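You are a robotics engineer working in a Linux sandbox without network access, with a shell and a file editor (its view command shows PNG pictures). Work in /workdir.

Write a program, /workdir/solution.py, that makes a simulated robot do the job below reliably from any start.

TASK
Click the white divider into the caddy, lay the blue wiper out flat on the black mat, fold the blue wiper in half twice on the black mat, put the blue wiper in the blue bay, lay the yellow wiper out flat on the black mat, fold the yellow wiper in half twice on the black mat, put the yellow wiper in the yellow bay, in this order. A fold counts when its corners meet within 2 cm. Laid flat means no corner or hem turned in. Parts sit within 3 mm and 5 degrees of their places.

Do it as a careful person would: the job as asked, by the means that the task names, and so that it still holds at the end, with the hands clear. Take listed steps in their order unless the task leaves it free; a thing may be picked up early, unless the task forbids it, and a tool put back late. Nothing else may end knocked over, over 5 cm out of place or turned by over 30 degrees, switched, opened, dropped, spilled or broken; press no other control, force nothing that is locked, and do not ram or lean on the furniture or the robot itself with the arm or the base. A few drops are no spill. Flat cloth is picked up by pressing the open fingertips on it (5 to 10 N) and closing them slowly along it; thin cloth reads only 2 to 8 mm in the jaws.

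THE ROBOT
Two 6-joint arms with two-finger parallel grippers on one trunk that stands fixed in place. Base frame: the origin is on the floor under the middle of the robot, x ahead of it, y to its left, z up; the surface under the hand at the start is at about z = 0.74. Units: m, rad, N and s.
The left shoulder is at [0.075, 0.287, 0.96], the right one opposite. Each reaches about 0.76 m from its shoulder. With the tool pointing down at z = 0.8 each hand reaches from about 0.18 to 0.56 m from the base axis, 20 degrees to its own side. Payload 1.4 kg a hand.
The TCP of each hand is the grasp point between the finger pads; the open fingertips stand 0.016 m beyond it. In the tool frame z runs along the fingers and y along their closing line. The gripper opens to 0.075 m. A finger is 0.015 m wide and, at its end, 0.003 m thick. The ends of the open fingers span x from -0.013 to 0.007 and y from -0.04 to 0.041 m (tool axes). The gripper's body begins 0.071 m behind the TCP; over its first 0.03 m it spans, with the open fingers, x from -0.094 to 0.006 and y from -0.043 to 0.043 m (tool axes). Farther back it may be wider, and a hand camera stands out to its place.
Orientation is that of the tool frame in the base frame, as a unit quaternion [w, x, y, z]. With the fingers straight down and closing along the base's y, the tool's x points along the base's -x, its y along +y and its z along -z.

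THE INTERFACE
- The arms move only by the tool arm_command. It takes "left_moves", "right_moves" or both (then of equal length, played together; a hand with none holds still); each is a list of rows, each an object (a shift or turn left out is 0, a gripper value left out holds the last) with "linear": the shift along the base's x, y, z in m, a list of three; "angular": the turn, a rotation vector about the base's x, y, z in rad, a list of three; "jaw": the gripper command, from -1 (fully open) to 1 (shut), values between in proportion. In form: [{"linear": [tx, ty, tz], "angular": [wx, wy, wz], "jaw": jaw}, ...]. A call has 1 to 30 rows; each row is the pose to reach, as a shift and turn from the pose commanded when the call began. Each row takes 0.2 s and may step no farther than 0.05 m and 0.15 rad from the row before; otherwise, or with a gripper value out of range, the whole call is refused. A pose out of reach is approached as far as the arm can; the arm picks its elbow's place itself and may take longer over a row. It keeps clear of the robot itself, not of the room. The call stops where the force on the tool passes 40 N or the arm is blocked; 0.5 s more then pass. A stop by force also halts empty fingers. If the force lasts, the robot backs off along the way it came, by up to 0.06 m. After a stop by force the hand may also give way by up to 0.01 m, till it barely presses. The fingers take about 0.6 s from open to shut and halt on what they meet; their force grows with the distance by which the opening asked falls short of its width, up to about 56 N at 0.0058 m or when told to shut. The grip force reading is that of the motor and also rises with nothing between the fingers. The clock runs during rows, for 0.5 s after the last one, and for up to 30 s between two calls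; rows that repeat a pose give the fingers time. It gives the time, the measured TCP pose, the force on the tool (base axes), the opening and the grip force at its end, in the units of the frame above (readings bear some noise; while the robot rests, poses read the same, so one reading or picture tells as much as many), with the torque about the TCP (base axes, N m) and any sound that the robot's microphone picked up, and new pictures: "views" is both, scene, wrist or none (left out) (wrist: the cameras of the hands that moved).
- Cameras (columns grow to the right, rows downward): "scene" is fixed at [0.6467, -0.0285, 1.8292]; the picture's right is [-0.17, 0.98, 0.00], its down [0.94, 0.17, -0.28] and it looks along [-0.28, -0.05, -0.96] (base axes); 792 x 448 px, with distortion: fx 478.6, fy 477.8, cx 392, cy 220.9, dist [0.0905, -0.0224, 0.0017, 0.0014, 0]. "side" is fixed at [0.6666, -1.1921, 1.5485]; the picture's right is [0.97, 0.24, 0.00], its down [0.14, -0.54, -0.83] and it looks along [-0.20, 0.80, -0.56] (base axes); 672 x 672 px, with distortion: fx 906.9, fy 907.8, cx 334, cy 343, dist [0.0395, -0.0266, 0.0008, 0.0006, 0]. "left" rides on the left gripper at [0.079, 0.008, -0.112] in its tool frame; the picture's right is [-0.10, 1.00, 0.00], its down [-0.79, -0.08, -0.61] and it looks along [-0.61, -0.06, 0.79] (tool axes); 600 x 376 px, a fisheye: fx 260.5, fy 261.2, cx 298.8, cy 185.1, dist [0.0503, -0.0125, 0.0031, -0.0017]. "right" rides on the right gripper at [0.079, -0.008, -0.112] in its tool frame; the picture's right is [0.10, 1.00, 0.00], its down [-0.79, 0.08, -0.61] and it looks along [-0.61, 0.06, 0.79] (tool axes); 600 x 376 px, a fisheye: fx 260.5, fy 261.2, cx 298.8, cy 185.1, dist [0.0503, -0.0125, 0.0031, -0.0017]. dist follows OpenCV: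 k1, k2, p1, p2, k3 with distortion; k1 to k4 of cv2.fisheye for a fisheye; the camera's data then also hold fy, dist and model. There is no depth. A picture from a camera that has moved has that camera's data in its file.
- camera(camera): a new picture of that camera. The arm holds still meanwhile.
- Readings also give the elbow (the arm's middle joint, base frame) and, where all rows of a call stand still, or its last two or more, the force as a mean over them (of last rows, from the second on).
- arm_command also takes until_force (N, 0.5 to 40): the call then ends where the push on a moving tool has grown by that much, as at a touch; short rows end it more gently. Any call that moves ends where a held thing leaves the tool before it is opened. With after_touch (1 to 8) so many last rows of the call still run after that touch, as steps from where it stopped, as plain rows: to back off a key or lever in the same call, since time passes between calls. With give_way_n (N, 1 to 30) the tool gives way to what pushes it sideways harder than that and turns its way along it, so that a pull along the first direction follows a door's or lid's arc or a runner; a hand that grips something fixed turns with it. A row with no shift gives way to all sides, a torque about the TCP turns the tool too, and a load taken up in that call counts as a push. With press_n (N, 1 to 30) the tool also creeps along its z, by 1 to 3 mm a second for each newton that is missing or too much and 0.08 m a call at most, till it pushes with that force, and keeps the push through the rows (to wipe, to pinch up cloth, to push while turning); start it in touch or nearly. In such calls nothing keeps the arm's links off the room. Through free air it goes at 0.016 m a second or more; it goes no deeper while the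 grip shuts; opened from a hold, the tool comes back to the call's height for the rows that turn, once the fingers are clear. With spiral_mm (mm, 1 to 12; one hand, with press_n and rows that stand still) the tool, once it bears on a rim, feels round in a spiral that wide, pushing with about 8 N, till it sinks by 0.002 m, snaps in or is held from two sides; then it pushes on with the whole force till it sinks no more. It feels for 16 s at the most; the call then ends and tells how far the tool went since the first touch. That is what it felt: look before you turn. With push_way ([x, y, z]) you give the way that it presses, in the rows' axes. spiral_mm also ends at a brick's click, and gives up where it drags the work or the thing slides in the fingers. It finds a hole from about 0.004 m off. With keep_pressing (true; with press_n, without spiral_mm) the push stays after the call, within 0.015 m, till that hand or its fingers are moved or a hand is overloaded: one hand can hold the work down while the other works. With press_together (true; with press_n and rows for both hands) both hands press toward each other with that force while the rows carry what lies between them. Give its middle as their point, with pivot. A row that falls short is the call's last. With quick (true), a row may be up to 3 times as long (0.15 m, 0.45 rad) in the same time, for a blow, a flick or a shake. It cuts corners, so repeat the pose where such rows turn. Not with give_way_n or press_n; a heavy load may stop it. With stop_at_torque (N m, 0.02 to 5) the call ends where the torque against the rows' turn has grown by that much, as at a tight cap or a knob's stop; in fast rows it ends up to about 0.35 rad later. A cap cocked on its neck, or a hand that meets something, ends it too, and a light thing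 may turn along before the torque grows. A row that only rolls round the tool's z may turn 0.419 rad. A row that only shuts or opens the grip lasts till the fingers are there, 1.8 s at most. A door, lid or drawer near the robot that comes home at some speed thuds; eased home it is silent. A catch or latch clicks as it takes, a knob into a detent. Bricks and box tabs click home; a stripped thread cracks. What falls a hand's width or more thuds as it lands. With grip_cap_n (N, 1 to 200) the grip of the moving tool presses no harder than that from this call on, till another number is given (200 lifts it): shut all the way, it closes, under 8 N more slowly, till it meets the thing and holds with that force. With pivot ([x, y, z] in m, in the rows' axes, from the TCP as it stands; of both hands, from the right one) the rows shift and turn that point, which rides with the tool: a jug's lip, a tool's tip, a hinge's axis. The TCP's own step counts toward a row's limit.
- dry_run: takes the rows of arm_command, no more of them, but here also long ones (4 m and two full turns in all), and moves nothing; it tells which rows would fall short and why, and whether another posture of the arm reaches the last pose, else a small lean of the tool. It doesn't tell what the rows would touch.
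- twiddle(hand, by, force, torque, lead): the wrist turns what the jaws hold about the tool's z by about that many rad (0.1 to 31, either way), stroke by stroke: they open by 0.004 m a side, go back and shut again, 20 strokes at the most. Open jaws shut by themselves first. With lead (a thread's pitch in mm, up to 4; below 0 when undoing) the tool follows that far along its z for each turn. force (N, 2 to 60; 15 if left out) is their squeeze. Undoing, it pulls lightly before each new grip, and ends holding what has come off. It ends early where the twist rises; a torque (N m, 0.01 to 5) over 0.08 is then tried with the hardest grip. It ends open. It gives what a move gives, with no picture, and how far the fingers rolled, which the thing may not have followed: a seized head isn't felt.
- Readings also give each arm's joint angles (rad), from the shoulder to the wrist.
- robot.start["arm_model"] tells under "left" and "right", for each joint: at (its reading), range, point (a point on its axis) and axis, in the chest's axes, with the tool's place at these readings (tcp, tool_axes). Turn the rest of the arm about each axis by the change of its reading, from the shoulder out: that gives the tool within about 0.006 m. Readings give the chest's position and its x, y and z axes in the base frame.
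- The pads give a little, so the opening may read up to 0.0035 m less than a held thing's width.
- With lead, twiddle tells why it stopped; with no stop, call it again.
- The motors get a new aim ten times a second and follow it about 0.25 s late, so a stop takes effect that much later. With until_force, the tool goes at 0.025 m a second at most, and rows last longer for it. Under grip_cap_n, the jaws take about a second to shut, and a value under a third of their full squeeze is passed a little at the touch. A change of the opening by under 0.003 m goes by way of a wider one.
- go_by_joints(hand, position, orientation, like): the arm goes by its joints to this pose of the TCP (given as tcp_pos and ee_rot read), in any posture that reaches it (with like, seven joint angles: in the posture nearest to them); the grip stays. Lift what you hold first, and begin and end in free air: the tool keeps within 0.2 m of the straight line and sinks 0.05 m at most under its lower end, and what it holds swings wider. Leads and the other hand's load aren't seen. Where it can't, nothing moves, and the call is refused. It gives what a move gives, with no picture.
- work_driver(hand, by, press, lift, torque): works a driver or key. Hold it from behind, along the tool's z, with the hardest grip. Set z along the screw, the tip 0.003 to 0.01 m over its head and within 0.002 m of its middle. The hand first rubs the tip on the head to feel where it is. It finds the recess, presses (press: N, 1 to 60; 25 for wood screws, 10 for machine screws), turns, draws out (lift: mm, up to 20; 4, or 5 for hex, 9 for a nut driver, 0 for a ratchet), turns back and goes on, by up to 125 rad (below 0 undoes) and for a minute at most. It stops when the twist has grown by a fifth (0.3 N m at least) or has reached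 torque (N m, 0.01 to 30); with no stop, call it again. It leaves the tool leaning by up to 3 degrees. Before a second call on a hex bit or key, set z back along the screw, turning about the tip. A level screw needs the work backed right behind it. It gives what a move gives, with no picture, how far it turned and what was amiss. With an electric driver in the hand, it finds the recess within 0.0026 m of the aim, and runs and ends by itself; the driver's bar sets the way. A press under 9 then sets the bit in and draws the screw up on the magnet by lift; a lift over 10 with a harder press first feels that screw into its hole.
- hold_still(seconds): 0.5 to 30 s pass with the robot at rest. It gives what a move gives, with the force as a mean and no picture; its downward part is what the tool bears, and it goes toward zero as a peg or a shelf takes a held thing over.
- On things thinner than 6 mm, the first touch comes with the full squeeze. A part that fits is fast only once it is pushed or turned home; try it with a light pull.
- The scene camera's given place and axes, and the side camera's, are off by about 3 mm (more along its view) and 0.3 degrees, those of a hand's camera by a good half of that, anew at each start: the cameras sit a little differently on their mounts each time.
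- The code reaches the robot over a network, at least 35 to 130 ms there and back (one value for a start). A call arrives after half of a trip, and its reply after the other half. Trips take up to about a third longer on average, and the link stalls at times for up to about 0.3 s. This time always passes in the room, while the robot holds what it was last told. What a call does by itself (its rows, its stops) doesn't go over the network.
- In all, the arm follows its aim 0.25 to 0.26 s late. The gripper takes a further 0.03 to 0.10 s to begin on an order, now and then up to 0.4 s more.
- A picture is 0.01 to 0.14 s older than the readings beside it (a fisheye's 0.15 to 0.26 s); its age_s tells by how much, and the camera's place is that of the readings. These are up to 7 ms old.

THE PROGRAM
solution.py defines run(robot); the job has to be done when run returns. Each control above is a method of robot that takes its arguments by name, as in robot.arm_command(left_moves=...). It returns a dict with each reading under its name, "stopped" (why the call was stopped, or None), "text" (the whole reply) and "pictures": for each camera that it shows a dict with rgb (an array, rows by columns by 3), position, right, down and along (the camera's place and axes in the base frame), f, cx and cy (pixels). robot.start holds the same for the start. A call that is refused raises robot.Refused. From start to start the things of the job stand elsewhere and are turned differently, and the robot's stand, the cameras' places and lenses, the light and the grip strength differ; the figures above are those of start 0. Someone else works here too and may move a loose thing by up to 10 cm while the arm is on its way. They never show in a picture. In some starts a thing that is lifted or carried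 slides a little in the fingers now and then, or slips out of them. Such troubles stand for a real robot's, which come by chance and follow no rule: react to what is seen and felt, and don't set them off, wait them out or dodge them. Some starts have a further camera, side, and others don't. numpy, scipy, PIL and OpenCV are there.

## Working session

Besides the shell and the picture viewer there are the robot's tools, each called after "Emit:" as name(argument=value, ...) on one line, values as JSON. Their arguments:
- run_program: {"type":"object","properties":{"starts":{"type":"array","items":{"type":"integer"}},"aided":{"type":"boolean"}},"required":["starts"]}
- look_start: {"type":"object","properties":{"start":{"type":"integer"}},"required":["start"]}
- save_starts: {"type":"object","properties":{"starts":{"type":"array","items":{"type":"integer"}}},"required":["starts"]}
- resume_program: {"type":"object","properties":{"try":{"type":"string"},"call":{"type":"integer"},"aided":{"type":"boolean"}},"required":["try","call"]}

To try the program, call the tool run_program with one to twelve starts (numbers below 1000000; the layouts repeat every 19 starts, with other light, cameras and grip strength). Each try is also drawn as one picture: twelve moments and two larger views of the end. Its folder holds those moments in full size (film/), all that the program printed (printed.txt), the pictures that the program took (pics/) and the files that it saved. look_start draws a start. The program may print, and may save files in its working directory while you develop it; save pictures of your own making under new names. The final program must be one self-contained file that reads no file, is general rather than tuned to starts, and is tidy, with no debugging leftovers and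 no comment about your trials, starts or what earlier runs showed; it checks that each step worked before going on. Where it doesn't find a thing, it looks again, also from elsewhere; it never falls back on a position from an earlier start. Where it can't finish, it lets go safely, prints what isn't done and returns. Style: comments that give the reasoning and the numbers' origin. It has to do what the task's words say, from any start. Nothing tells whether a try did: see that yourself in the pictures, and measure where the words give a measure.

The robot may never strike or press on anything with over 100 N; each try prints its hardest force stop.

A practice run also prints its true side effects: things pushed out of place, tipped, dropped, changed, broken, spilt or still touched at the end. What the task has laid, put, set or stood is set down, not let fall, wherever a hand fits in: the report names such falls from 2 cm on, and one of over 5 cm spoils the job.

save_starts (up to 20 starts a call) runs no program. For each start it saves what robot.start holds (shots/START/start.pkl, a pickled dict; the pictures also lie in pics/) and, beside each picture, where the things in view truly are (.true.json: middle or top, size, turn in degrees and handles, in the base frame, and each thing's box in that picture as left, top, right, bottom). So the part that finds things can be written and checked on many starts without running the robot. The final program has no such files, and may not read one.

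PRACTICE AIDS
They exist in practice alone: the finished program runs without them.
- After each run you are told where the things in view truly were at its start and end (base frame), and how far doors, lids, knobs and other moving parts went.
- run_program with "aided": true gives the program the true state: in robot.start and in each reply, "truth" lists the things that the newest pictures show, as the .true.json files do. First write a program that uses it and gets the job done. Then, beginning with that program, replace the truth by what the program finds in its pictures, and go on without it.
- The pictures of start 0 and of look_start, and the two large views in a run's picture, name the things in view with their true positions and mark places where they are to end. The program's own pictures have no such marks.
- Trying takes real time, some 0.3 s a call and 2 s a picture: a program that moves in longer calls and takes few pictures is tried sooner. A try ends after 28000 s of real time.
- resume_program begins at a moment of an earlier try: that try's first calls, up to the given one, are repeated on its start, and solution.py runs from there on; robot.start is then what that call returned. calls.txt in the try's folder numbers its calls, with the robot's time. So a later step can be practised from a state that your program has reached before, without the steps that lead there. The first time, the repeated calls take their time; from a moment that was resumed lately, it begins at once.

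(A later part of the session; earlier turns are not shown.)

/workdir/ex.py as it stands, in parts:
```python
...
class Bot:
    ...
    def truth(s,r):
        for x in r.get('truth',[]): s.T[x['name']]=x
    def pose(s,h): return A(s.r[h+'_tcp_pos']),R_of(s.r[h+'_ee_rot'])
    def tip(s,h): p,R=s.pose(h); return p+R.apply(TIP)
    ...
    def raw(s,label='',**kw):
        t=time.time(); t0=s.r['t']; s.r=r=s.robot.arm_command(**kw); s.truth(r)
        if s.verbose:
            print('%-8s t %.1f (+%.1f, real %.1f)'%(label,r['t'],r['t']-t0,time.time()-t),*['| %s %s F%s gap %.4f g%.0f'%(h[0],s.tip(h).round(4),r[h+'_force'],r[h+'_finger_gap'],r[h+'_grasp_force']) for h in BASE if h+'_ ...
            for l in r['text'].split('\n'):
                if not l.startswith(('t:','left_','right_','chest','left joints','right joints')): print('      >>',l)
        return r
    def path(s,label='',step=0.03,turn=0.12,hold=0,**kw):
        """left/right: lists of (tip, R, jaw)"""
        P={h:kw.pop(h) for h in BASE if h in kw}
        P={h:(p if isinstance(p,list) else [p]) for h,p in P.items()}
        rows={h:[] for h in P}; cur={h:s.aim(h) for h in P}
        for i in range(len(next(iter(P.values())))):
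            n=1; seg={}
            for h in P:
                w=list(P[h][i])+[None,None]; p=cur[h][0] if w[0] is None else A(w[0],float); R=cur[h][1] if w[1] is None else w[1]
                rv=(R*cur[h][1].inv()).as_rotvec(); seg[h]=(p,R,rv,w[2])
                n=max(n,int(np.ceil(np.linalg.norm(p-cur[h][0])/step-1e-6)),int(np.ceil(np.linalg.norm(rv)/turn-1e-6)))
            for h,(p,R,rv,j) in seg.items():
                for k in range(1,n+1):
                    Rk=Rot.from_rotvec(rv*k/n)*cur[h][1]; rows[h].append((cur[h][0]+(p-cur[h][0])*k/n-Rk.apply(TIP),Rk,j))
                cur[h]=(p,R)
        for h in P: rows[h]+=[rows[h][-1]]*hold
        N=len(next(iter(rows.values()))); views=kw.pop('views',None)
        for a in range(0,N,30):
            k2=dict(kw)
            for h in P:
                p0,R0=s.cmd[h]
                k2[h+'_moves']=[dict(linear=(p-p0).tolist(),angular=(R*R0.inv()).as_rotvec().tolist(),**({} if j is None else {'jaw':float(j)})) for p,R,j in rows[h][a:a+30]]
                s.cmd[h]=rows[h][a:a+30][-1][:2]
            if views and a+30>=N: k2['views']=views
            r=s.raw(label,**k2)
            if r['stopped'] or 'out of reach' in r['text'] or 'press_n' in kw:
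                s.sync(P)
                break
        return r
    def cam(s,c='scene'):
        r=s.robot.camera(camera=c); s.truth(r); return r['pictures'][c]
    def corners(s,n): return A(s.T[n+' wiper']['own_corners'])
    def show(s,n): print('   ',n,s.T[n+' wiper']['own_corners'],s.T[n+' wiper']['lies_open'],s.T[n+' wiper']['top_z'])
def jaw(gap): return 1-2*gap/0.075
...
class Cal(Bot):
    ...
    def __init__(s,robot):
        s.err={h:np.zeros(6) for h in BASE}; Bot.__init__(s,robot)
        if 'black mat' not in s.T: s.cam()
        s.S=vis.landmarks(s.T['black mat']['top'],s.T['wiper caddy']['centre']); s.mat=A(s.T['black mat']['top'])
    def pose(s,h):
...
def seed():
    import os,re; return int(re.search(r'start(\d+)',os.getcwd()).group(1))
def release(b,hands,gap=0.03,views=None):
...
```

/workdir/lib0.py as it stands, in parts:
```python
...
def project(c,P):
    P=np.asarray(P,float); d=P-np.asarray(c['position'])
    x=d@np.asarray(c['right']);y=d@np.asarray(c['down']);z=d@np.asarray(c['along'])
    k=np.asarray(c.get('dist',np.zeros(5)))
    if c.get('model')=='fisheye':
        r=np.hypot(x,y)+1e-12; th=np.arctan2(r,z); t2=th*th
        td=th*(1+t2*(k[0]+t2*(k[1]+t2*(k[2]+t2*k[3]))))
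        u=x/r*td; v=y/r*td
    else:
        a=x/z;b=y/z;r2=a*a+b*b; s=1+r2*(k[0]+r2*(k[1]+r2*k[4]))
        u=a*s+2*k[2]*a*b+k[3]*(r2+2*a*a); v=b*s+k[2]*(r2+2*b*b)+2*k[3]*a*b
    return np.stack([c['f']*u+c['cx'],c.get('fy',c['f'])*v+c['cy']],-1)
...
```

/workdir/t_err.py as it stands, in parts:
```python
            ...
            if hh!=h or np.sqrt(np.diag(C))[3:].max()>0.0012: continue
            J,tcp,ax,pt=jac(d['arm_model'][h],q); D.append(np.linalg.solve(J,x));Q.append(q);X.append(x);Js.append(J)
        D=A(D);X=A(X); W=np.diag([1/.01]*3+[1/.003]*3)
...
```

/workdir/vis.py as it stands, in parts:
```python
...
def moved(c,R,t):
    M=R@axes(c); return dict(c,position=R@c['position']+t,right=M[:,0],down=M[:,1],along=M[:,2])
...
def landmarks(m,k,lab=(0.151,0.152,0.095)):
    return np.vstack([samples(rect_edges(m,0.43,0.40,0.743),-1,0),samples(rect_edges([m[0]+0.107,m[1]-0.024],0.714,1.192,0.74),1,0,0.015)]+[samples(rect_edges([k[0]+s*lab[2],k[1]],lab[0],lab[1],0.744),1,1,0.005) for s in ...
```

View /workdir/tmp/a.png

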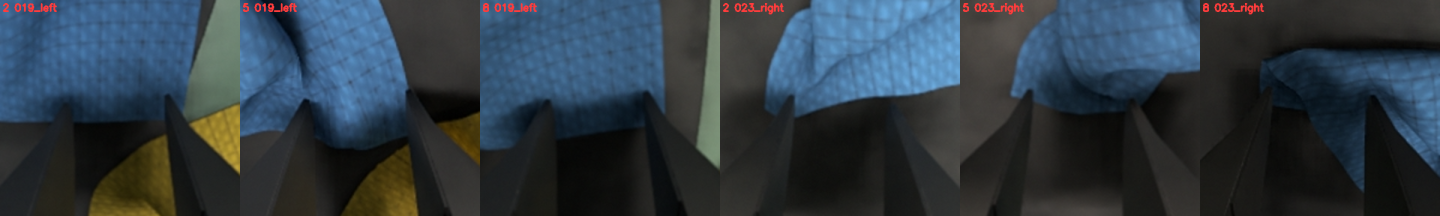

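```bash
cd /workdir; cat > parts/10_geometry.py <<'EOF'
import itertools

import cv2
import numpy as np
from scipy.spatial.transform import Rotation

# ----------------------------------------------------------------------------------------------
# Geometry and cameras. Lengths are in m; headings and tilts are in degrees.
# ----------------------------------------------------------------------------------------------

TABLE_Z = 0.74  # from the robot's description
UP = np.array([0.0, 0.0, 1.0])
norm = np.linalg.norm


class Trouble(Exception):
    """A step could not be done."""


def wrap(angle, period=360):
    return (angle + period / 2) % period - period / 2


def heading(v):
    return np.degrees(np.arctan2(v[1], v[0]))


def toward(angle):
    return np.array([np.cos(np.radians(angle)), np.sin(np.radians(angle)), 0.0])


def unit(v):
    return np.asarray(v, float) / (norm(v) + 1e-12)


def at(point, z):
    return np.array([point[0], point[1], z])


def mix(a, b, share):
    return a + (b - a) * share


def rectangle(middle, length, width, angle):
    """Corners, anticlockwise, of a level rectangle whose length lies along the heading."""
    u, v = toward(angle) * length / 2, toward(angle + 90) * width / 2
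    return middle + np.array([-u - v, u - v, u + v, v - u])


def depth_inside(polygon, points):
    """How far each point lies inside a convex anticlockwise polygon (below 0: outside)."""
    a = np.asarray(polygon)[:, :2]
    along = np.roll(a, -1, axis=0) - a
    inward = np.column_stack([-along[:, 1], along[:, 0]]) / norm(along, axis=1)[:, None]
    return (np.asarray(points)[..., :2] @ inward.T - (a * inward).sum(1)).min(-1)


def project(cam, points):
    """Pixels of points in the base frame, by OpenCV's two lens models."""
    d = np.asarray(points, float) - cam["position"]
    x, y, z = d @ cam["right"], d @ cam["down"], d @ cam["along"]
    k = cam.get("dist", np.zeros(5))
    if cam.get("model") == "fisheye":
        r = np.hypot(x, y) + 1e-12
        t = np.arctan2(r, z)
        t2 = t * t
        s = t * (1 + t2 * (k[0] + t2 * (k[1] + t2 * (k[2] + t2 * k[3])))) / r
        u, v = x * s, y * s
    else:
        a, b = x / z, y / z
        r2 = a * a + b * b
        s = 1 + r2 * (k[0] + r2 * (k[1] + r2 * k[4]))
        u = a * s + 2 * k[2] * a * b + k[3] * (r2 + 2 * a * a)
        v = b * s + k[2] * (r2 + 2 * b * b) + 2 * k[3] * a * b
    return np.stack([cam["f"] * u + cam["cx"], cam.get("fy", cam["f"]) * v + cam["cy"]], -1)


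def sample(image, pixels):
    pixels = pixels.astype(np.float32)
    return cv2.remap(image, pixels[..., 0], pixels[..., 1], cv2.INTER_LINEAR)


def displaced(cam, error, pivot):
    """The camera turned by the rotation vector error[:3] about pivot and shifted by error[3:]."""
    turn = Rotation.from_rotvec(error[:3]).as_matrix()
    axes = {name: turn @ cam[name] for name in ("right", "down", "along")}
    return dict(cam, position=pivot + turn @ (cam["position"] - pivot) + error[3:], **axes)


class TopView:
    """A picture redrawn on a level plane: rows run along the base's x, columns along its y."""

    def __init__(self, cam, low, high, z, pitch):
        self.low, self.z, self.pitch = np.asarray(low[:2], float), z, pitch
        x, y = np.meshgrid(np.arange(low[0], high[0], pitch), np.arange(low[1], high[1], pitch),
                           indexing="ij")
        self.points = np.stack([x, y, np.full_like(x, z)], -1)
        pixels = project(cam, self.points)
        self.rgb = sample(cam["rgb"].astype(np.float32), pixels)
        self.seen = sample(cam["clear"].astype(np.float32), pixels) > 0.99
        self.seen &= (self.points - cam["position"]) @ cam["along"] > 0

    def place(self, cells):
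        """Base-frame points of OpenCV (column, row) cells."""
        xy = self.low + np.reshape(cells, (-1, 2))[:, ::-1] * self.pitch
        return np.column_stack([xy, np.full(len(xy), self.z)])

    def cell(self, points):
        return ((np.asarray(points)[..., :2] - self.low) / self.pitch)[..., ::-1]


EOF
cat > parts/20_landmarks.py <<'EOF'
# ----------------------------------------------------------------------------------------------
# Straight edges as landmarks. The hand is truly some degrees and millimetres from where it is
# read, so its camera is located by the borders of the mat, the table top and the bay labels.
# ----------------------------------------------------------------------------------------------

GREEN_EDGE, LABEL_EDGE = 0, 1  # what lies on an edge's bright side


def greenish(rgb):
    """Where the table top shows. Ratios of channels stay the same in shade and in light."""
    log = np.log(rgb + 6)
    green = log[..., 1] - (log[..., 0] + log[..., 2]) / 2  # table about 0.2, grey things 0
    return (green > 0.08) & (np.abs(log[..., 0] - log[..., 2] + 0.08) < 0.42)


def edge_points(polygon, bright_inside, kind, step):
    """Rows of (point, direction to the bright side, kind) round an anticlockwise polygon."""
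    rows = []
    for a, b in zip(polygon, np.roll(polygon, -1, axis=0)):
        along = unit(b - a)
        bright = np.cross(UP, along) * (1 if bright_inside else -1)
        rows += [[*(a + along * s), *bright, kind]
                 for s in np.arange(step, norm(b - a) - step / 2, step)]
    return np.array(rows)


def edge_layers(cam):
    """Brightness, is table green, is strongly coloured, is not hidden."""
    rgb = cv2.GaussianBlur(cam["rgb"].astype(np.float32), (0, 0), 0.7)
    soft = cv2.GaussianBlur(rgb, (0, 0), 1.0)
    coloured = np.abs(np.log((soft[..., 0] + 6) / (soft[..., 2] + 6))) > 0.55
    return np.dstack([rgb[..., 1], greenish(soft), coloured, cam["clear"]]).astype(np.float32)


def match_edges(cam, layers, edges, reach):
    """Seek each edge point up to reach pixels across its edge: indices, pixels, normals."""
    points, bright = edges[:, :3], edges[:, 3:6]
    pixel = project(cam, points)
    along = project(cam, points + 0.001 * np.cross(bright, UP)) - pixel
    normal = along[:, ::-1] * [-1, 1] / (norm(along, axis=1)[:, None] + 1e-12)
    per_mm = ((project(cam, points + 0.001 * bright) - pixel) * normal).sum(1)
    normal *= np.sign(per_mm)[:, None]
    shown = ((pixel > 3) & (pixel < np.array(layers.shape[1::-1]) - 4)).all(1)
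    ahead = (points - cam["position"]) @ cam["along"] > 0.02
    index = np.flatnonzero(shown & ahead & (np.abs(per_mm) > 0.1))
    if not len(index):
        return index, pixel[index], normal[index]
    steps = np.arange(-reach - 4, reach + 4.01, 0.5)
    line = sample(layers, pixel[index, None] + steps[:, None] * normal[index, None])
    k = 7  # the two sides are read 3.5 pixels from the edge, outside the lens's blur
    steps, here, light, dark = steps[k:-k], line[:, k:-k], line[:, 2 * k:], line[:, :-2 * k]
    slope = line[:, k + 1:1 - k, 0] - line[:, k - 1:-1 - k, 0]
    good = (light[..., 3] > 0.99) & (dark[..., 3] > 0.99) & (dark[..., 1:3] < 0.5).all(-1)
    good &= light[..., 0] + 4 > 1.2 * (dark[..., 0] + 4)
    good &= (light[..., 1] > 0.5) == (edges[index, 6, None] == GREEN_EDGE)
    good[:, 1:-1] &= (slope[:, 1:-1] >= slope[:, :-2]) & (slope[:, 1:-1] > slope[:, 2:])
    good[:, [0, -1]] = False
    score = good * slope / (here[..., 0] + 10) * np.exp(-0.5 * (steps / reach) ** 2)
    row = np.flatnonzero(score.max(1) > 0.03)
    peak, index = score.argmax(1)[row], index[row]
    a, b, c = (slope[row, peak + i] for i in (-1, 0, 1))
    offset = steps[peak] + 0.25 * (a - c) / (a - 2 * b + c - 1e-9)
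    return index, pixel[index] + offset[:, None] * normal[index], normal[index]


def fit_edges(cam_of, layers, edges, guess, spread, reaches):
    """Robustly fit the parameters x of cam_of(x), narrowing the search from round to round.

    spread is the covariance of the guess. Gives x, the information that the picture alone
    holds about x, and the indices of the edge points that fit within a pixel.
    """
    x, prior = guess.copy(), np.linalg.inv(spread)
    for reach in reaches:
        index, pixel, normal = match_edges(cam_of(x), layers, edges, reach)
        if len(index) < 6:
            return guess, np.zeros_like(prior), index[:0]

        def miss(v):
            return ((project(cam_of(v), edges[index, :3]) - pixel) * normal).sum(1)

        now, step = miss(x), np.zeros(len(x))
        slope = np.column_stack([(miss(x + 1e-4 * e) - now) / 1e-4 for e in np.eye(len(x))])
        for scale in reach / np.array([2, 3, 5, 7, 7]):
            left = now + slope @ step
            weight = 1 / (1 + (left / scale) ** 2) / (2 * scale) ** 2
            information = slope.T @ (slope * weight[:, None])
            step -= np.linalg.solve(information + prior,
                                    slope.T @ (weight * left) + prior @ (x + step - guess))
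        x = x + step
    return x, information, index[np.abs(miss(x)) < 1]


EOF
cat > parts/30_arms.py <<'EOF'
# ----------------------------------------------------------------------------------------------
# The arms. A pose is (place of the fingertips, orientation of the tool).
# ----------------------------------------------------------------------------------------------

HANDS = ("left", "right")
SIDE = {"left": 1, "right": -1}
TIP = np.array([-0.003, 0.0, 0.016])  # middle of the fingers' ends, from the TCP, in tool axes
OPEN = 0.075
POINT_DOWN = Rotation.from_matrix(np.diag([-1.0, 1.0, -1.0]))
# Link lengths and joint ranges, read off robot.start["arm_model"].
SHOULDER_OUT, SHOULDER_Z, UPPER_ARM, FOREARM, WRIST_LINK = 0.02, 0.96, 0.264, 0.2522, 0.074
WRIST_FROM_TCP = np.array([-0.0442, 0.0, -0.1665])
# The hand's camera hangs under a tool that leans outward: at this tilt it clears the table by 2 cm.
LOW_TILT = 38


def tool(yaw, tilt=0.0):
    """Fingers down, closing across the heading yaw, their tips leaning that way by tilt."""
    return Rotation.from_euler("ZY", [yaw, -tilt], degrees=True) * POINT_DOWN


def yaw_and_tilt(turn):
    across, fingers = turn.as_matrix().T[1:]
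    yaw = wrap(heading(across) - 90)
    return yaw, np.degrees(np.arctan2(fingers @ toward(yaw), -fingers[2]))


class Hand:
    """One arm's reach, and what its camera has shown about the error of its readings."""

    # The error (rotation vector, shift) is taken as offsets of the six joints, plus the scene
    # camera's own offset, plus a part that changes over a hand's width, plus the gears' play.
    JOINT_SPREAD = np.radians([1.5, 2.5, 3.5, 4.0, 1.5, 2.5]) ** 2
    FRAME_SPREAD = np.diag([0.006] * 3 + [0.006] * 3) ** 2
    LOCAL_SPREAD = np.diag([0.005] * 3 + [0.002] * 3) ** 2
    PLAY_SPREAD = np.diag([0.003] * 3 + [0.0015] * 3) ** 2

    def __init__(self, name, start):
        self.name = name
        self.base = at(start["arm_model"][name]["point"][0], SHOULDER_Z)
        self.sightings, self.weights = [], []

    def posture(self, tip, turn):
        """Inverse kinematics: least room to a joint's end (rad), the joints' axes and places."""
        axes = turn.as_matrix()
        wrist = tip + axes @ (WRIST_FROM_TCP - TIP)
        out = unit(at(wrist - self.base, 0))
        across = np.array([-out[1], out[0], 0.0])
        pitch = np.arctan2(axes[:, 2] @ out, axes[2, 2]) % (2 * np.pi)
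        shoulder = self.base + SHOULDER_OUT * out
        knuckle = wrist - WRIST_LINK * (np.sin(pitch) * out + np.cos(pitch) * UP)
        span = knuckle - shoulder
        cosine = (span @ span - UPPER_ARM ** 2 - FOREARM ** 2) / (2 * UPPER_ARM * FOREARM)
        bend = np.arccos(min(max(cosine, -1), 1))
        lift = np.arctan2(span @ out, span[2]) - np.arctan2(FOREARM * np.sin(bend),
                                                            UPPER_ARM + FOREARM * np.cos(bend))
        elbow = shoulder + UPPER_ARM * (np.sin(lift) * out + np.cos(lift) * UP)
        swing = np.sin(pitch) * UP - np.cos(pitch) * out
        # The elbow reads 0.24 rad when straight; it is kept 0.3 rad short of that singularity.
        room = min(bend - 0.3, 2.814 - bend, 2.059 - lift, 1.535 + lift,
                   1.535 - abs(pitch - lift - bend - 0.24),
                   2.059 - np.arccos(min(max(-axes[:, 0] @ swing, -1), 1)))
        return (room, np.array([UP, across, across, across, swing, axes[:, 2]]),
                np.array([self.base, shoulder, elbow, knuckle, wrist, wrist]))

    def bearing(self, point):
        return heading(point - self.base)

    def least_tilt(self, tip, yaw, least=0):
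        """The least tilt with which the fingertips reach a place, or None."""
        most = min(80, LOW_TILT + 250 * max(tip[2] - TABLE_Z - 0.01, 0))
        for tilt in np.arange(min(least, most), most + 1, 2):
            if self.posture(tip, tool(yaw, tilt))[0] > 0.13:
                return tilt
        return None

    def pose(self, tip, yaw, least=0):
        tilt = self.least_tilt(tip, yaw, least)
        return tip, tool(yaw, max(least, LOW_TILT) if tilt is None else tilt)

    def _features(self, tip, turn):
        _, axes, places = self.posture(tip, turn)
        jacobian = np.hstack([axes, np.cross(axes, tip - places)]).T
        return jacobian, np.concatenate([tip / 0.12, turn.as_matrix().ravel() / 1.2])

    def _kinship(self, a, b):
        near = np.exp(-0.5 * np.sum((a[1] - b[1]) ** 2))
        return (a[0] * self.JOINT_SPREAD) @ b[0].T + self.FRAME_SPREAD + near * self.LOCAL_SPREAD

    def error(self, tip, turn):
        """The expected error of the readings at a pose (Gaussian process regression)."""
        if not self.sightings:
            return np.zeros(6)
        here = self._features(tip, turn)
        error = sum(self._kinship(here, s[0]) @ w for s, w in zip(self.sightings, self.weights))
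        # The play stays as last seen so long as the hand has hardly moved.
        still = np.exp(-0.5 * np.sum((here[1] - self.sightings[-1][0][1]) ** 2) / 0.6 ** 2)
        return error + still * self.PLAY_SPREAD @ self.weights[-1]

    def learn(self, tip, turn, error, spread):
        self.sightings = self.sightings[-19:] + [(self._features(tip, turn), error, spread)]
        matrix = np.block([[self._kinship(a[0], b[0]) + (a is b) * (a[2] + self.PLAY_SPREAD)
                            for b in self.sightings] for a in self.sightings])
        errors = np.concatenate([s[1] for s in self.sightings])
        self.weights = np.linalg.solve(matrix, errors).reshape(-1, 6)

    def corrected(self, pose, sign):
        """From a read pose to the true one (sign 1), or back (sign -1)."""
        error = sign * self.error(*pose)
        return pose[0] + error[3:], Rotation.from_rotvec(error[:3]) * pose[1]


class Arms:
    """Moves the hands to true poses and gives pictures with true camera places."""

    def __init__(self, robot):
        self.robot, self.reply = robot, robot.start
        self.hand = {name: Hand(name, robot.start) for name in HANDS}
        self.commanded = {name: self.read(name) for name in HANDS}
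        self.landmarks = None
        self.tint = {}

    def read(self, name):
        w, x, y, z = self.reply[name + "_ee_rot"]
        turn = Rotation.from_quat([x, y, z, w])
        return self.reply[name + "_tcp_pos"] + turn.apply(TIP), turn

    def where(self, name):
        return self.hand[name].corrected(self.read(name), 1)

    def gap(self, name):
        return self.reply[name + "_finger_gap"]

    def push(self, name):
        """How hard the hand bears on what is under it."""
        return self.reply.get(name + "_mean force", self.reply[name + "_force"])[2]

    def play(self, rows, views=None, **options):
        """Play each hand's rows of (fingertips, orientation, opening), given as they are read.

        Tells whether all of them were reached.
        """
        count = len(next(iter(rows.values())))
        for first in range(0, count, 30):
            call = dict(options)
            for name in rows:
                tip, turn = self.commanded[name]
                moves = call[name + "_moves"] = []
                for to, to_turn, gap in rows[name][first:first + 30]:
                    shift = to - to_turn.apply(TIP) - tip + turn.apply(TIP)
                    moves.append({"linear": shift.tolist(),
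                                  "angular": (to_turn * turn.inv()).as_rotvec().tolist()})
                    if gap is not None:
                        moves[-1]["jaw"] = float(np.clip(1 - 2 * gap / OPEN, -1, 1))
                    self.commanded[name] = to, to_turn
            if views and first + 30 >= count:
                call["views"] = views
            self.reply = self.robot.arm_command(**call)
            short = bool(self.reply["stopped"]) or "out of reach" in self.reply["text"]
            if short or "press_n" in options:
                self.commanded.update({name: self.read(name) for name in rows})
            if short:
                return False
        return True

    def move(self, ways, speed=0.15, gap=None, rest=0, **options):
        """Move hands together through true poses: ways holds a pose or a list for each hand."""
        ways = {name: way if isinstance(way, list) else [way] for name, way in ways.items()}
        rows, last = {name: [] for name in ways}, dict(self.commanded)
        for stage in zip(*ways.values()):
            goal = {name: self.hand[name].corrected(pose, -1) for name, pose in zip(ways, stage)}
            shift = {name: goal[name][0] - last[name][0] for name in ways}
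            swing = {name: (goal[name][1] * last[name][1].inv()).as_rotvec() for name in ways}
            # A row lasts 0.2 s and may turn 0.15 rad.
            count = max(int(max(norm(shift[name]) / (0.2 * speed), norm(swing[name]) / 0.12))
                        for name in ways) + 1
            for name, share in itertools.product(ways, np.arange(1, count + 1) / count):
                rows[name].append((last[name][0] + share * shift[name],
                                   Rotation.from_rotvec(share * swing[name]) * last[name][1], gap))
            last = goal
        return self.play({name: r + r[-1:] * rest for name, r in rows.items()}, **options)

    def stay(self, names, gaps, **options):
        """Hold the pose for one row for each opening in gaps (None leaves the fingers be)."""
        return self.play({name: [(*self.commanded[name], gap) for gap in gaps] for name in names},
                         **options)

    def rise(self, names, height, **options):
        """Lift straight up, leaning the tool only where the reach needs it."""
        poses = {name: self.where(name) for name in names}
        done = self.move({name: self.hand[name].pose(tip + height * UP, *yaw_and_tilt(turn))
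                          for name, (tip, turn) in poses.items()}, **options)
        self.settle(names)
        return done

    def settle(self, names):
        """In free air the arm rests where it is told: this sheds what pressing left unknown."""
        self.commanded.update({name: self.read(name) for name in names})

    def picture(self, camera):
        """The picture that came with the last move, or a new one, without its colour cast."""
        cam = self.reply["pictures"].pop(camera, None)
        cam = dict(cam or self.robot.camera(camera=camera)["pictures"][camera])
        cam["rgb"] = cam["rgb"] * self.tint.get(camera, np.ones(3, np.float32))
        cam["clear"] = np.ones(cam["rgb"].shape[:2], bool)
        if camera in HANDS:
            cam["clear"] = clear_of_gripper(cam, *self.read(camera), self.gap(camera))
        return cam

    def look(self, name):
        """A picture of the hand's camera at its true place; the hand learns from it."""
        cam, hand, (tip, turn) = self.picture(name), self.hand[name], self.read(name)
        layers, guess = edge_layers(cam), hand.error(tip, turn)
        # Unseen, the hand may be 6 degrees (30 pixels) off; later, a degree or two.
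        tries = [(0.06, 0.012, (30, 20, 10, 5, 3, 3))]
        if len(hand.sightings) > 1:
            tries = [(0.015, 0.006, (12, 7, 4, 3))]
        for angle, shift, reaches in tries:
            spread = np.diag([angle] * 3 + [shift] * 3) ** 2
            error, information, fitted = fit_edges(lambda x: displaced(cam, x, tip), layers,
                                                   self.landmarks, guess, spread, reaches)
            if len(fitted) >= 35:
                hand.learn(tip, turn, error, np.linalg.inv(information / 2 + np.eye(6) * 100))
                break
        return displaced(cam, hand.error(tip, turn), tip)


def clear_of_gripper(cam, tip, turn, gap):
    """The pixels of a hand's camera that lie inside its image circle and beside the gripper."""
    g = gap / 2
    # Hulls, in tool axes, that just cover a finger and the gripper's body in the picture.
    finger = np.array([(0.004, g - 0.001, 0.018), (0.004, g + 0.005, 0.018),
                       (0.008, g + 0.013, -0.03), (0.012, g + 0.021, -0.068),
                       (0.004, g + 0.02, -0.082), (-0.055, g - 0.002, -0.068),
                       (0.008, g - 0.001, -0.068)])
    body = [(0.008, s * y, z) for s in (1, -1)
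            for y, z in ((0.044, -0.071), (0, -0.071), (0.04, -0.095), (0.03, -0.125))]
    clear = np.zeros(cam["rgb"].shape[:2], np.uint8)
    cv2.circle(clear, (round(cam["cx"]), round(cam["cy"])), clear.shape[1] // 2 - 2, 1, -1)
    for solid in (finger, finger * [1, -1, 1], body):
        pixels = project(cam, tip + turn.apply(solid - TIP))
        cv2.fillConvexPoly(clear, cv2.convexHull(pixels.astype(np.int32)), 0)
    return clear > 0


EOF
cat > dev.py <<'EOF'
"""Development layer: loads the parts, logs to log.txt, keeps the truth."""
import glob, time, os, re, builtins, pickle, traceback
for _f in sorted(glob.glob('/workdir/parts/*.py')): exec(compile(open(_f).read(),_f,'exec'))
A=np.array
np.set_printoptions(suppress=True,linewidth=200,precision=4)
_log=None
def print(*a):
    global _log
    if _log is None: _log=open('log.txt','w')
    builtins.print(*a,file=_log,flush=True)
TRUTH={}
class Spy:
    def __init__(s,robot): s.r=robot; s.start=robot.start; s.Refused=robot.Refused; s.n=0; s.t=robot.start.get('t',0); s.keep(robot.start)
    def keep(s,r):
        for x in r.get('truth',[]): TRUTH[x['name']]=x
    def __getattr__(s,name):
        def f(**kw):
            t0=time.time(); r=getattr(s.r,name)(**kw); s.n+=1; s.keep(r)
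            if name=='arm_command':
                who='/'.join(x.name for x in traceback.extract_stack()[:-1] if x.name not in('play','g','<module>','_run_code','_run_module_as_main','run','move'))[-26:]
                o=''
                for h in HANDS:
                    if h+'_moves' in kw: o+=' | %s %s F%s gap %.1f g%.0f'%(h[0],r[h+'_tcp_pos'],r.get(h+'_mean force',r[h+'_force']),r[h+'_finger_gap']*1e3,r[h+'_grasp_force'])
                print('#%d %s t%.0f(+%.1f)'%(s.n,who,r['t'],r['t']-s.t)+o); s.t=r['t']
                for l in r['text'].split('\n'):
                    if not l.startswith(('t:','left_','right_','chest','left joints','right joints','stops so far')): print('      >>',l[:170])
            return r
        return f
_learn=Hand.learn
def learn(s,tip,turn,e,sp):
    g=s.error(tip,turn); _learn(s,tip,turn,e,sp); n=s.error(tip,turn)
    print('   look',s.name[0],np.degrees(n[:3]).round(1),(n[3:]*1e3).round(1),'change',np.degrees(n[:3]-g[:3]).round(1),((n-g)[3:]*1e3).round(1),'sd %.1f'%(np.sqrt(np.diag(sp)[3:].max())*1e3))
Hand.learn=learn
def guard(f):
    def g(robot):
        try: f(Spy(robot))
        except Exception: print(traceback.format_exc()); builtins.print('EXC')
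    return g
def seed(): return int(re.search(r'start(\d+)',os.getcwd()).group(1))
def own(name): return A(TRUTH[name+' wiper']['own_corners'])
def show(n):
    t=TRUTH.get(n+' wiper')
    if t: print('   TRUTH',n,t['own_corners'],t['lies_open'],t['top_z'])
_n=[0]
def save(im,label=''):
    im=np.ascontiguousarray(np.clip(im,0,255).astype(np.uint8)); cv2.putText(im,label,(4,im.shape[0]-6),0,0.45,(255,255,255),1)
    _n[0]+=1; cv2.imwrite('s%03d.png'%_n[0],im[:,:,::-1]); print('SNAP',_n[0],label)
def snap(c,name,label='',mid=None,r=(0.27,0.3),res=0.0016):
    m=A(TRUTH['black mat']['top'] if mid is None else mid)
    v=TopView(c,m[:2]-r,m[:2]+r,0.744,res); im=np.clip(v.rgb,0,255).astype(np.uint8)
    for i,p in enumerate(own(name)):
        q=tuple(np.round(v.cell(p)).astype(int)); cv2.circle(im,q,2,(255,0,0),-1); cv2.putText(im,str(i),q,0,0.45,(255,255,255),1)
    save(im,label); show(name)
def tipview(c,label=''): save(cv2.resize(c['rgb'][60:240,190:410],None,fx=1.5,fy=1.5,interpolation=cv2.INTER_CUBIC),label)
def true_arms(robot):
    a=Arms(robot)
    if 'black mat' not in TRUTH: a.picture('scene')
    m=A(TRUTH['black mat']['top']); k=at(TRUTH['wiper caddy']['centre'],0.744)
    a.landmarks=np.vstack([edge_points(rectangle(m,.43,.4,0),False,0,0.008),edge_points(rectangle(m+[.107,-.024,-.003],.714,1.192,0),True,0,0.015)]+[edge_points(rectangle(k+[s*.095,0,0],.151,.152,0),True,1,0.005) for s in(1,-1)])
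    return a,m
def d_park(a,names=HANDS):
    a.move({n:(A([0.18,0.53*SIDE[n],0.93]),tool(45*SIDE[n])) for n in names},speed=0.2,views='scene'); a.settle(names); return a.picture('scene')
def d_mask(f,name):
    v=(f[...,2]-f[...,0])/(f[...,2]+f[...,0]+20); return v>0.25 if name=='blue' else v<-0.38
def d_inward(c,name,p,r=0.03):
    v=TopView(c,p[:2]-r,p[:2]+r,p[2],0.001); d=v.points[d_mask(v.rgb,name)]-p; return heading(d[norm(d,axis=1)<r].mean(0))
def d_spot(p,diag,yaw,gap,m=0.01):
    y=toward(yaw+90); return A(p)+sum(e*(m+gap/2*abs(y@e)) for e in(toward(diag+45),toward(diag-45)))
def d_yaw(a,h,pts,cands):
    def cost(y):
        c=0
        for p,turn in pts:
            t=a.hand[h].least_tilt(p,y+turn); c+=1000 if t is None else t+0.1*abs(wrap(y+turn-a.hand[h].bearing(p)))
        return c
    return min(cands,key=cost)
def d_line(a,h,p,q,y0,y1,n=5,t0=0,t1=0): return [a.hand[h].pose(mix(p,q,k/n),mix(y0,y1,k/n),mix(t0,t1,k/n)) for k in range(1,n+1)]
def d_pinch(a,G,gap,F=7,n=3,pics=False,hover=0.07):
    """G: hand -> (tip on the surface, yaw[, tilt])"""
    P={h:a.hand[h].pose(*g) for h,g in G.items()}
    a.move({h:a.hand[h].pose(p+hover*UP,*yaw_and_tilt(R)) for h,(p,R) in P.items()},gap=gap,rest=1,views='wrist'); a.settle(P); [a.look(h) for h in P]
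    a.move({h:[(p+.015*UP,R),(p+.002*UP,R)] for h,(p,R) in P.items()},speed=0.06)
    a.stay(P,[None]*5,press_n=F,views='wrist' if pics else None)
    if pics: [tipview(a.picture(h),'press %d'%(gap*1e3)) for h in P]
    a.stay(P,list(np.linspace(gap,0,n+1)[1:]),press_n=F,views='wrist' if pics else None)
    if pics: [tipview(a.picture(h),'shut %.1f'%(a.gap(h)*1e3)) for h in P]
EOF
cat > solution.py <<'EOF'
import sys; sys.path.insert(0,'/workdir')
from dev import *
@guard
def run(robot):
    a,m=true_arms(robot); c=d_park(a); name='blue'; gap=0.045; L_='left'
    C=own(name); dg=d_inward(c,name,C[2])
    e=A([m[0]-0.03,m[1]-0.06,0.765]); turn=wrap(110-dg)
    yaw=d_yaw(a,L_,[(C[2],0),(e,turn)],[wrap(dg+k) for k in range(0,360,15)]); p=d_spot(C[2],dg,yaw,gap)
    d_pinch(a,{L_:(p,yaw)},gap); a.rise([L_],0.025)
    a.move({L_:d_line(a,L_,p+.025*UP,e,yaw,yaw+turn)},speed=0.1); a.move({L_:a.hand[L_].pose(at(e,0.746),yaw+turn)})
    a.stay([L_],[None]*3+[0.02,0.04,0.06],press_n=3); a.rise([L_],0.08); c=d_park(a); snap(c,name,'dragged')
    C=own(name); G={}
    W=0.195;L=0.26; x1=m[0]+0.08; yc=m[1]-0.04
    for h,i,fin in(('left',3,-135),('right',2,135)):
        dg=d_inward(c,name,C[i]); yaw=wrap(dg-fin); print(h,dg,yaw); G[h]=(at(d_spot(C[i],dg,yaw,gap),0.744),yaw)
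    d_pinch(a,G,gap,pics=True); a.rise(HANDS,0.05)
    def seq(*ws): return {h:[a.hand[h].pose(A([x,yc+SIDE[h]*W/2,z]),0,t) for x,z,t in ws] for h in HANDS}
    a.move(seq((0.42,0.9,0),(0.4,1.06,30)),speed=0.1,rest=4,views='wrist'); show(name); a.settle(HANDS); [save(a.look(h)['rgb']) for h in HANDS]
    a.move(seq((x1-L-0.05,1.03,25)),speed=0.1,rest=4)
    a.move(seq((x1-L,0.743+L-.03,15),(x1-L/2,0.743+L/2-.03,10),(x1-0.03,0.755,0),(x1,0.747,0)),speed=0.1,views='scene'); snap(a.picture('scene'),name)
    a.stay(HANDS,[None]*3+[0.02,0.04,0.055],press_n=3); a.rise(HANDS,0.08); c=d_park(a); snap(c,name,'laid')
EOF
cat > sn.py <<'EOF'
import sys,glob,os,re
from lib0 import *
# sn.py ncols height patterns : flow layout of snapshots
n=int(sys.argv[1]); H=int(sys.argv[2]); rows=[[]]; w=0
for p in sys.argv[3:]:
    last=None
    for f in sorted(glob.glob(p),key=lambda f:[int(x) for x in re.findall(r'\d+',f)]):
        im=cv2.imread(f); k=H/im.shape[0]; im=cv2.resize(im,(int(im.shape[1]*k),H),interpolation=cv2.INTER_AREA if k<1 else cv2.INTER_CUBIC)
        cv2.putText(im,re.search(r'start(\d+)',f).group(1)+' '+os.path.basename(f)[:-4],(3,14),0,0.45,(60,60,255),1)
        if w+im.shape[1]>n: rows.append([]); w=0
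        rows[-1].append(im); w+=im.shape[1]
rows=[np.hstack(r) for r in rows if r]; W=max(r.shape[1] for r in rows)
cv2.imwrite('/workdir/tmp/a.png',np.vstack([np.pad(r,((0,0),(0,W-r.shape[1]),(0,0))) for r in rows]))
EOF
```

```text
(no output)
```

Emit:
run_program(starts=[2,5,8], aided=true)

```text
start 2: the program ran to its end; ended at 81 s after 22 calls; force stops 0; side effects: none; picture: runs/009_start2/film.png
truly, at the start (base frame, m): white divider middle [0.424, -0.333, 0.771], turned 2.0 degrees; blue wiper middle [0.321, 0.248, 0.762], its own corners [[0.276, 0.338, 0.741], [0.282, 0.236, 0.741], [0.331, 0.142, 0.741], [0.39, 0.315, 0.743]], 30% lying open; black mat top [0.47, -0.09, 0.743], turned -90.0 degrees; blue bay top [0.356, -0.46, 0.744], turned -90.0 degrees; yellow wiper middle [0.576, 0.195, 0.758], its own corners [[0.566, 0.26, 0.741], [0.625, 0.181, 0.741], [0.621, 0.081, 0.744], [0.458, 0.233, 0.741]], 33% lying open; yellow bay top [0.544, -0.46, 0.744], turned -90.0 degrees; wiper caddy middle [0.45, -0.46, 0.758], turned -90.0 degrees
truly, at the end (base frame, m): white divider middle [0.424, -0.333, 0.771], turned 2.0 degrees; blue wiper middle [0.431, -0.138, 0.747], its own corners [[0.282, -0.002, 0.746], [0.33, -0.271, 0.744], [0.561, -0.268, 0.745], [0.568, 0.001, 0.744]], 86% lying open; black mat top [0.47, -0.09, 0.743], turned -90.0 degrees; blue bay top [0.356, -0.46, 0.744], turned -90.0 degrees; yellow wiper middle [0.576, 0.195, 0.758], its own corners [[0.566, 0.26, 0.741], [0.625, 0.181, 0.741], [0.621, 0.081, 0.744], [0.458, 0.233, 0.741]], 33% lying open; yellow bay top [0.544, -0.46, 0.744], turned -90.0 degrees; wiper caddy middle [0.45, -0.46, 0.758], turned -90.0 degrees; folded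 blue t-shirt middle [0.452, 0.801, 0.769], turned -89.0 degrees; folded blue t-shirt middle [0.46, 0.792, 0.749], turned -91.0 degrees

start 5: the program ran to its end; ended at 79 s after 22 calls; force stops 0; side effects: none; picture: runs/009_start5/film.png
truly, at the start (base frame, m): white divider middle [0.347, -0.28, 0.771], turned 1.0 degrees; blue wiper middle [0.259, 0.297, 0.759], its own corners [[0.196, 0.389, 0.741], [0.236, 0.291, 0.741], [0.297, 0.195, 0.741], [0.31, 0.388, 0.743]], 31% lying open; black mat top [0.42, -0.04, 0.743], turned -90.0 degrees; blue bay top [0.306, -0.41, 0.744], turned -90.0 degrees; yellow wiper middle [0.544, 0.201, 0.758], its own corners [[0.528, 0.255, 0.746], [0.593, 0.209, 0.741], [0.62, 0.108, 0.745], [0.427, 0.216, 0.741]], 33% lying open; yellow bay top [0.494, -0.41, 0.744], turned -90.0 degrees; wiper caddy middle [0.4, -0.41, 0.758], turned -90.0 degrees
truly, at the end (base frame, m): white divider middle [0.347, -0.28, 0.771], turned 1.0 degrees; blue wiper middle [0.343, 0.005, 0.755], its own corners [[0.266, 0.021, 0.744], [0.236, -0.019, 0.745], [0.352, 0.028, 0.744], [0.516, 0.041, 0.744]], 42% lying open; black mat top [0.42, -0.04, 0.743], turned -90.0 degrees; blue bay top [0.306, -0.41, 0.744], turned -90.0 degrees; yellow wiper middle [0.544, 0.201, 0.758], its own corners [[0.528, 0.255, 0.746], [0.593, 0.209, 0.741], [0.62, 0.108, 0.745], [0.427, 0.216, 0.741]], 33% lying open; yellow bay top [0.494, -0.41, 0.744], turned -90.0 degrees; wiper caddy middle [0.4, -0.41, 0.758], turned -90.0 degrees; folded blue t-shirt middle [0.402, 0.851, 0.769], turned -89.0 degrees; folded blue t-shirt middle [0.41, 0.842, 0.749], turned -91.0 degrees

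start 8: the program ran to its end; ended at 64 s after 22 calls; force stops 0; side effects: none; picture: runs/009_start8/film.png
truly, at the start (base frame, m): white divider middle [0.345, -0.264, 0.771], turned 7.0 degrees; blue wiper middle [0.308, 0.305, 0.761], its own corners [[0.249, 0.395, 0.741], [0.286, 0.303, 0.741], [0.305, 0.217, 0.741], [0.375, 0.382, 0.743]], 28% lying open; black mat top [0.47, -0.04, 0.743], turned -90.0 degrees; blue bay top [0.356, -0.41, 0.744], turned -90.0 degrees; yellow wiper middle [0.604, 0.276, 0.757], its own corners [[0.594, 0.358, 0.741], [0.662, 0.286, 0.741], [0.656, 0.169, 0.743], [0.496, 0.314, 0.741]], 33% lying open; yellow bay top [0.544, -0.41, 0.744], turned -90.0 degrees; wiper caddy middle [0.45, -0.41, 0.758], turned -90.0 degrees
truly, at the end (base frame, m): white divider middle [0.345, -0.264, 0.771], turned 7.0 degrees; blue wiper middle [0.384, 0.041, 0.755], its own corners [[0.283, 0.144, 0.744], [0.35, 0.125, 0.744], [0.482, -0.095, 0.744], [0.492, 0.102, 0.746]], 38% lying open; black mat top [0.47, -0.04, 0.743], turned -90.0 degrees; blue bay top [0.356, -0.41, 0.744], turned -90.0 degrees; yellow wiper middle [0.604, 0.276, 0.757], its own corners [[0.594, 0.358, 0.741], [0.662, 0.286, 0.741], [0.656, 0.169, 0.743], [0.496, 0.314, 0.741]], 33% lying open; yellow bay top [0.544, -0.41, 0.744], turned -90.0 degrees; wiper caddy middle [0.45, -0.41, 0.758], turned -90.0 degrees
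```

```bash
cd /workdir; cut -c1-200 runs/009_start5/log.txt ; python3 sn.py 1950 230 'runs/009*/s*.png'
```

```text
#1 d_park t3(+2.8) | l [0.1776, 0.528, 0.9495] F[-1.5, -3.2, -1.0] gap 75.0 g0 | r [0.1776, -0.5269, 0.9465] F[0.4, -0.4, 1.2] gap 75.2 g0
#2 d_pinch t6(+3.3) | l [0.3008, 0.2272, 0.8232] F[-1.7, 1.0, 0.6] gap 44.9 g0
   look l [0.2 1.4 5.2] [2.8 1.2 0. ] change [0.2 1.4 5.2] [2.8 1.2 0. ] sd 0.6
#3 d_pinch t8(+2.2) | l [0.2967, 0.2312, 0.7605] F[-0.8, 0.6, 0.9] gap 44.9 g0
#4 d_pinch/stay t10(+1.6) | l [0.2965, 0.2318, 0.7582] F[-1.18, 0.5, 7.68] gap 44.9 g0
#5 d_pinch/stay t17(+6.8) | l [0.2947, 0.2371, 0.7581] F[0.41, 1.25, 9.14] gap 2.7 g20
#6 rise t18(+0.9) | l [0.2959, 0.2325, 0.7799] F[2.8, -1.0, -1.1] gap 2.5 g18
#7  t22(+4.6) | l [0.3806, -0.1103, 0.786] F[-3.6, 4.2, 0.8] gap 2.5 g18
#8  t23(+0.9) | l [0.3807, -0.1111, 0.7689] F[1.4, -1.5, 1.9] gap 2.5 g18
#9 stay t35(+11.6) | l [0.3829, -0.1142, 0.7684] F[1.44, -1.07, 3.73] gap 60.1 g0
#10 rise t36(+1.6) | l [0.3788, -0.1191, 0.8046] F[0.8, -1.7, -2.1] gap 60.1 g0
      >> left hand out of reach, approached as far as the arm can: row 4 (row 4: joint 4 at its end (1 is at the shoulder); short by 0.012 m and 0.105 rad)
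#11 d_park t41(+4.4) | l [0.1758, 0.5308, 0.9464] F[-2.4, -3.6, -1.2] gap 60.1 g0 | r [0.1786, -0.5288, 0.9459] F[-0.3, 0.6, -0.6] gap 75.2 g0
SNAP 1 dragged
   TRUTH blue [[0.211, -0.003, 0.744], [0.306, -0.016, 0.75], [0.425, -0.119, 0.744], [0.365, 0.067, 0.745]] 0.31 0.79
left -91.80995460935706 43.19004539064292
right 122.26288083549369 -12.73711916450631
#12 d_pinch t45(+4.7) | l [0.3686, 0.0329, 0.8329] F[-2.5, 1.9, -0.1] gap 45.2 g0 | r [0.4207, -0.0823, 0.8312] F[-1.8, -0.4, -0.5] gap 45.3 g0
   look l [1.3 1.7 5.1] [ 5.5  8.6 -2.7] change [0.7 0.4 0. ] [-2.1  4.3 -0.5] sd 0.7
   look r [-2.3  5.4 -2.3] [  3.3 -13.7  -0.6] change [-2.3  5.4 -2.3] [  3.3 -13.7  -0.6] sd 1.0
#13 d_pinch t48(+2.1) | l [0.3738, 0.0276, 0.7657] F[0.0, 0.7, 1.4] gap 45.2 g0 | r [0.4154, -0.074, 0.7646] F[-0.1, -1.5, 5.4] gap 45.1 g0
#14 d_pinch/stay t49(+1.7) | l [0.3737, 0.0272, 0.7621] F[-0.58, 1.15, 6.96] gap 45.2 g0 | r [0.4157, -0.0743, 0.7638] F[-1.0, -2.0, 8.08] gap 45.1 g0
SNAP 2 press 45
SNAP 3 press 45
#15 d_pinch/stay t56(+6.9) | l [0.3746, 0.0237, 0.7617] F[-0.72, 1.07, 8.88] gap 2.5 g55 | r [0.4162, -0.0696, 0.7634] F[0.88, 0.46, 8.98] gap 0.1 g30
SNAP 4 shut 2.5
SNAP 5 shut 0.1
#16 rise t57(+1.1) | l [0.3721, 0.0246, 0.8048] F[1.4, -3.0, -1.5] gap 2.5 g55 | r [0.4158, -0.0749, 0.8044] F[-2.1, -1.7, 0.1] gap 0.1 g30
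#17  t62(+4.9) | l [0.384, 0.0124, 1.0776] F[0.56, -0.13, -0.19] gap 2.5 g55 | r [0.3828, -0.1646, 1.0757] F[1.41, 0.45, 0.78] gap 0.1 g30
   TRUTH blue [[0.424, 0.057, 0.83], [0.361, -0.004, 0.744], [0.45, 0.078, 0.849], [0.411, 0.03, 1.058]] 0.16 1.076
   look l [-0.9  1.4  4.1] [ 2.9  6.7 -6.6] change [-0.1  0.  -0.3] [-3.  -0.4 -1.8] sd 1.3
SNAP 6 
   look r [-1.3  5.7 -1.9] [ -0.8  -8.3 -15.1] change [0.5 0.4 0.1] [-4.1  2.5 -9.3] sd 1.2
SNAP 7 
#18  t66(+3.8) | l [0.172, 0.0145, 1.0428] F[-0.27, -1.12, 0.18] gap 2.5 g55 | r [0.1742, -0.1634, 1.0469] F[0.47, 0.64, 1.17] gap 0.1 g29
#19  t72(+5.7) | l [0.492, 0.0063, 0.7671] F[-6.2, 3.9, 1.4] gap 2.5 g55 | r [0.5042, -0.1702, 0.7665] F[-4.2, -1.1, 1.7] gap 0.1 g30
SNAP 8 
   TRUTH blue [[0.266, 0.021, 0.744], [0.236, -0.019, 0.745], [0.351, 0.028, 0.744], [0.51, 0.026, 0.744]] 0.4 0.775
#20 stay t74(+2.4) | l [0.4925, 0.0079, 0.7652] F[0.8, -0.58, 3.62] gap 54.3 g0 | r [0.5039, -0.1742, 0.7602] F[-1.29, -1.04, 3.42] gap 54.6 g0
#21 rise t75(+1.3) | l [0.4937, 0.008, 0.8395] F[-2.6, 0.6, -1.4] gap 54.6 g0 | r [0.5043, -0.1715, 0.8322] F[-0.5, 0.3, -2.1] gap 54.7 g0
#22 d_park t79(+3.8) | l [0.1747, 0.5253, 0.944] F[-0.6, -1.8, -0.4] gap 54.6 g0 | r [0.1766, -0.5472, 0.9489] F[-0.9, 3.4, -2.0] gap 54.7 g0
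SNAP 9 laid
   TRUTH blue [[0.266, 0.021, 0.744], [0.236, -0.019, 0.745], [0.352, 0.028, 0.744], [0.516, 0.041, 0.744]] 0.42 0.774
```

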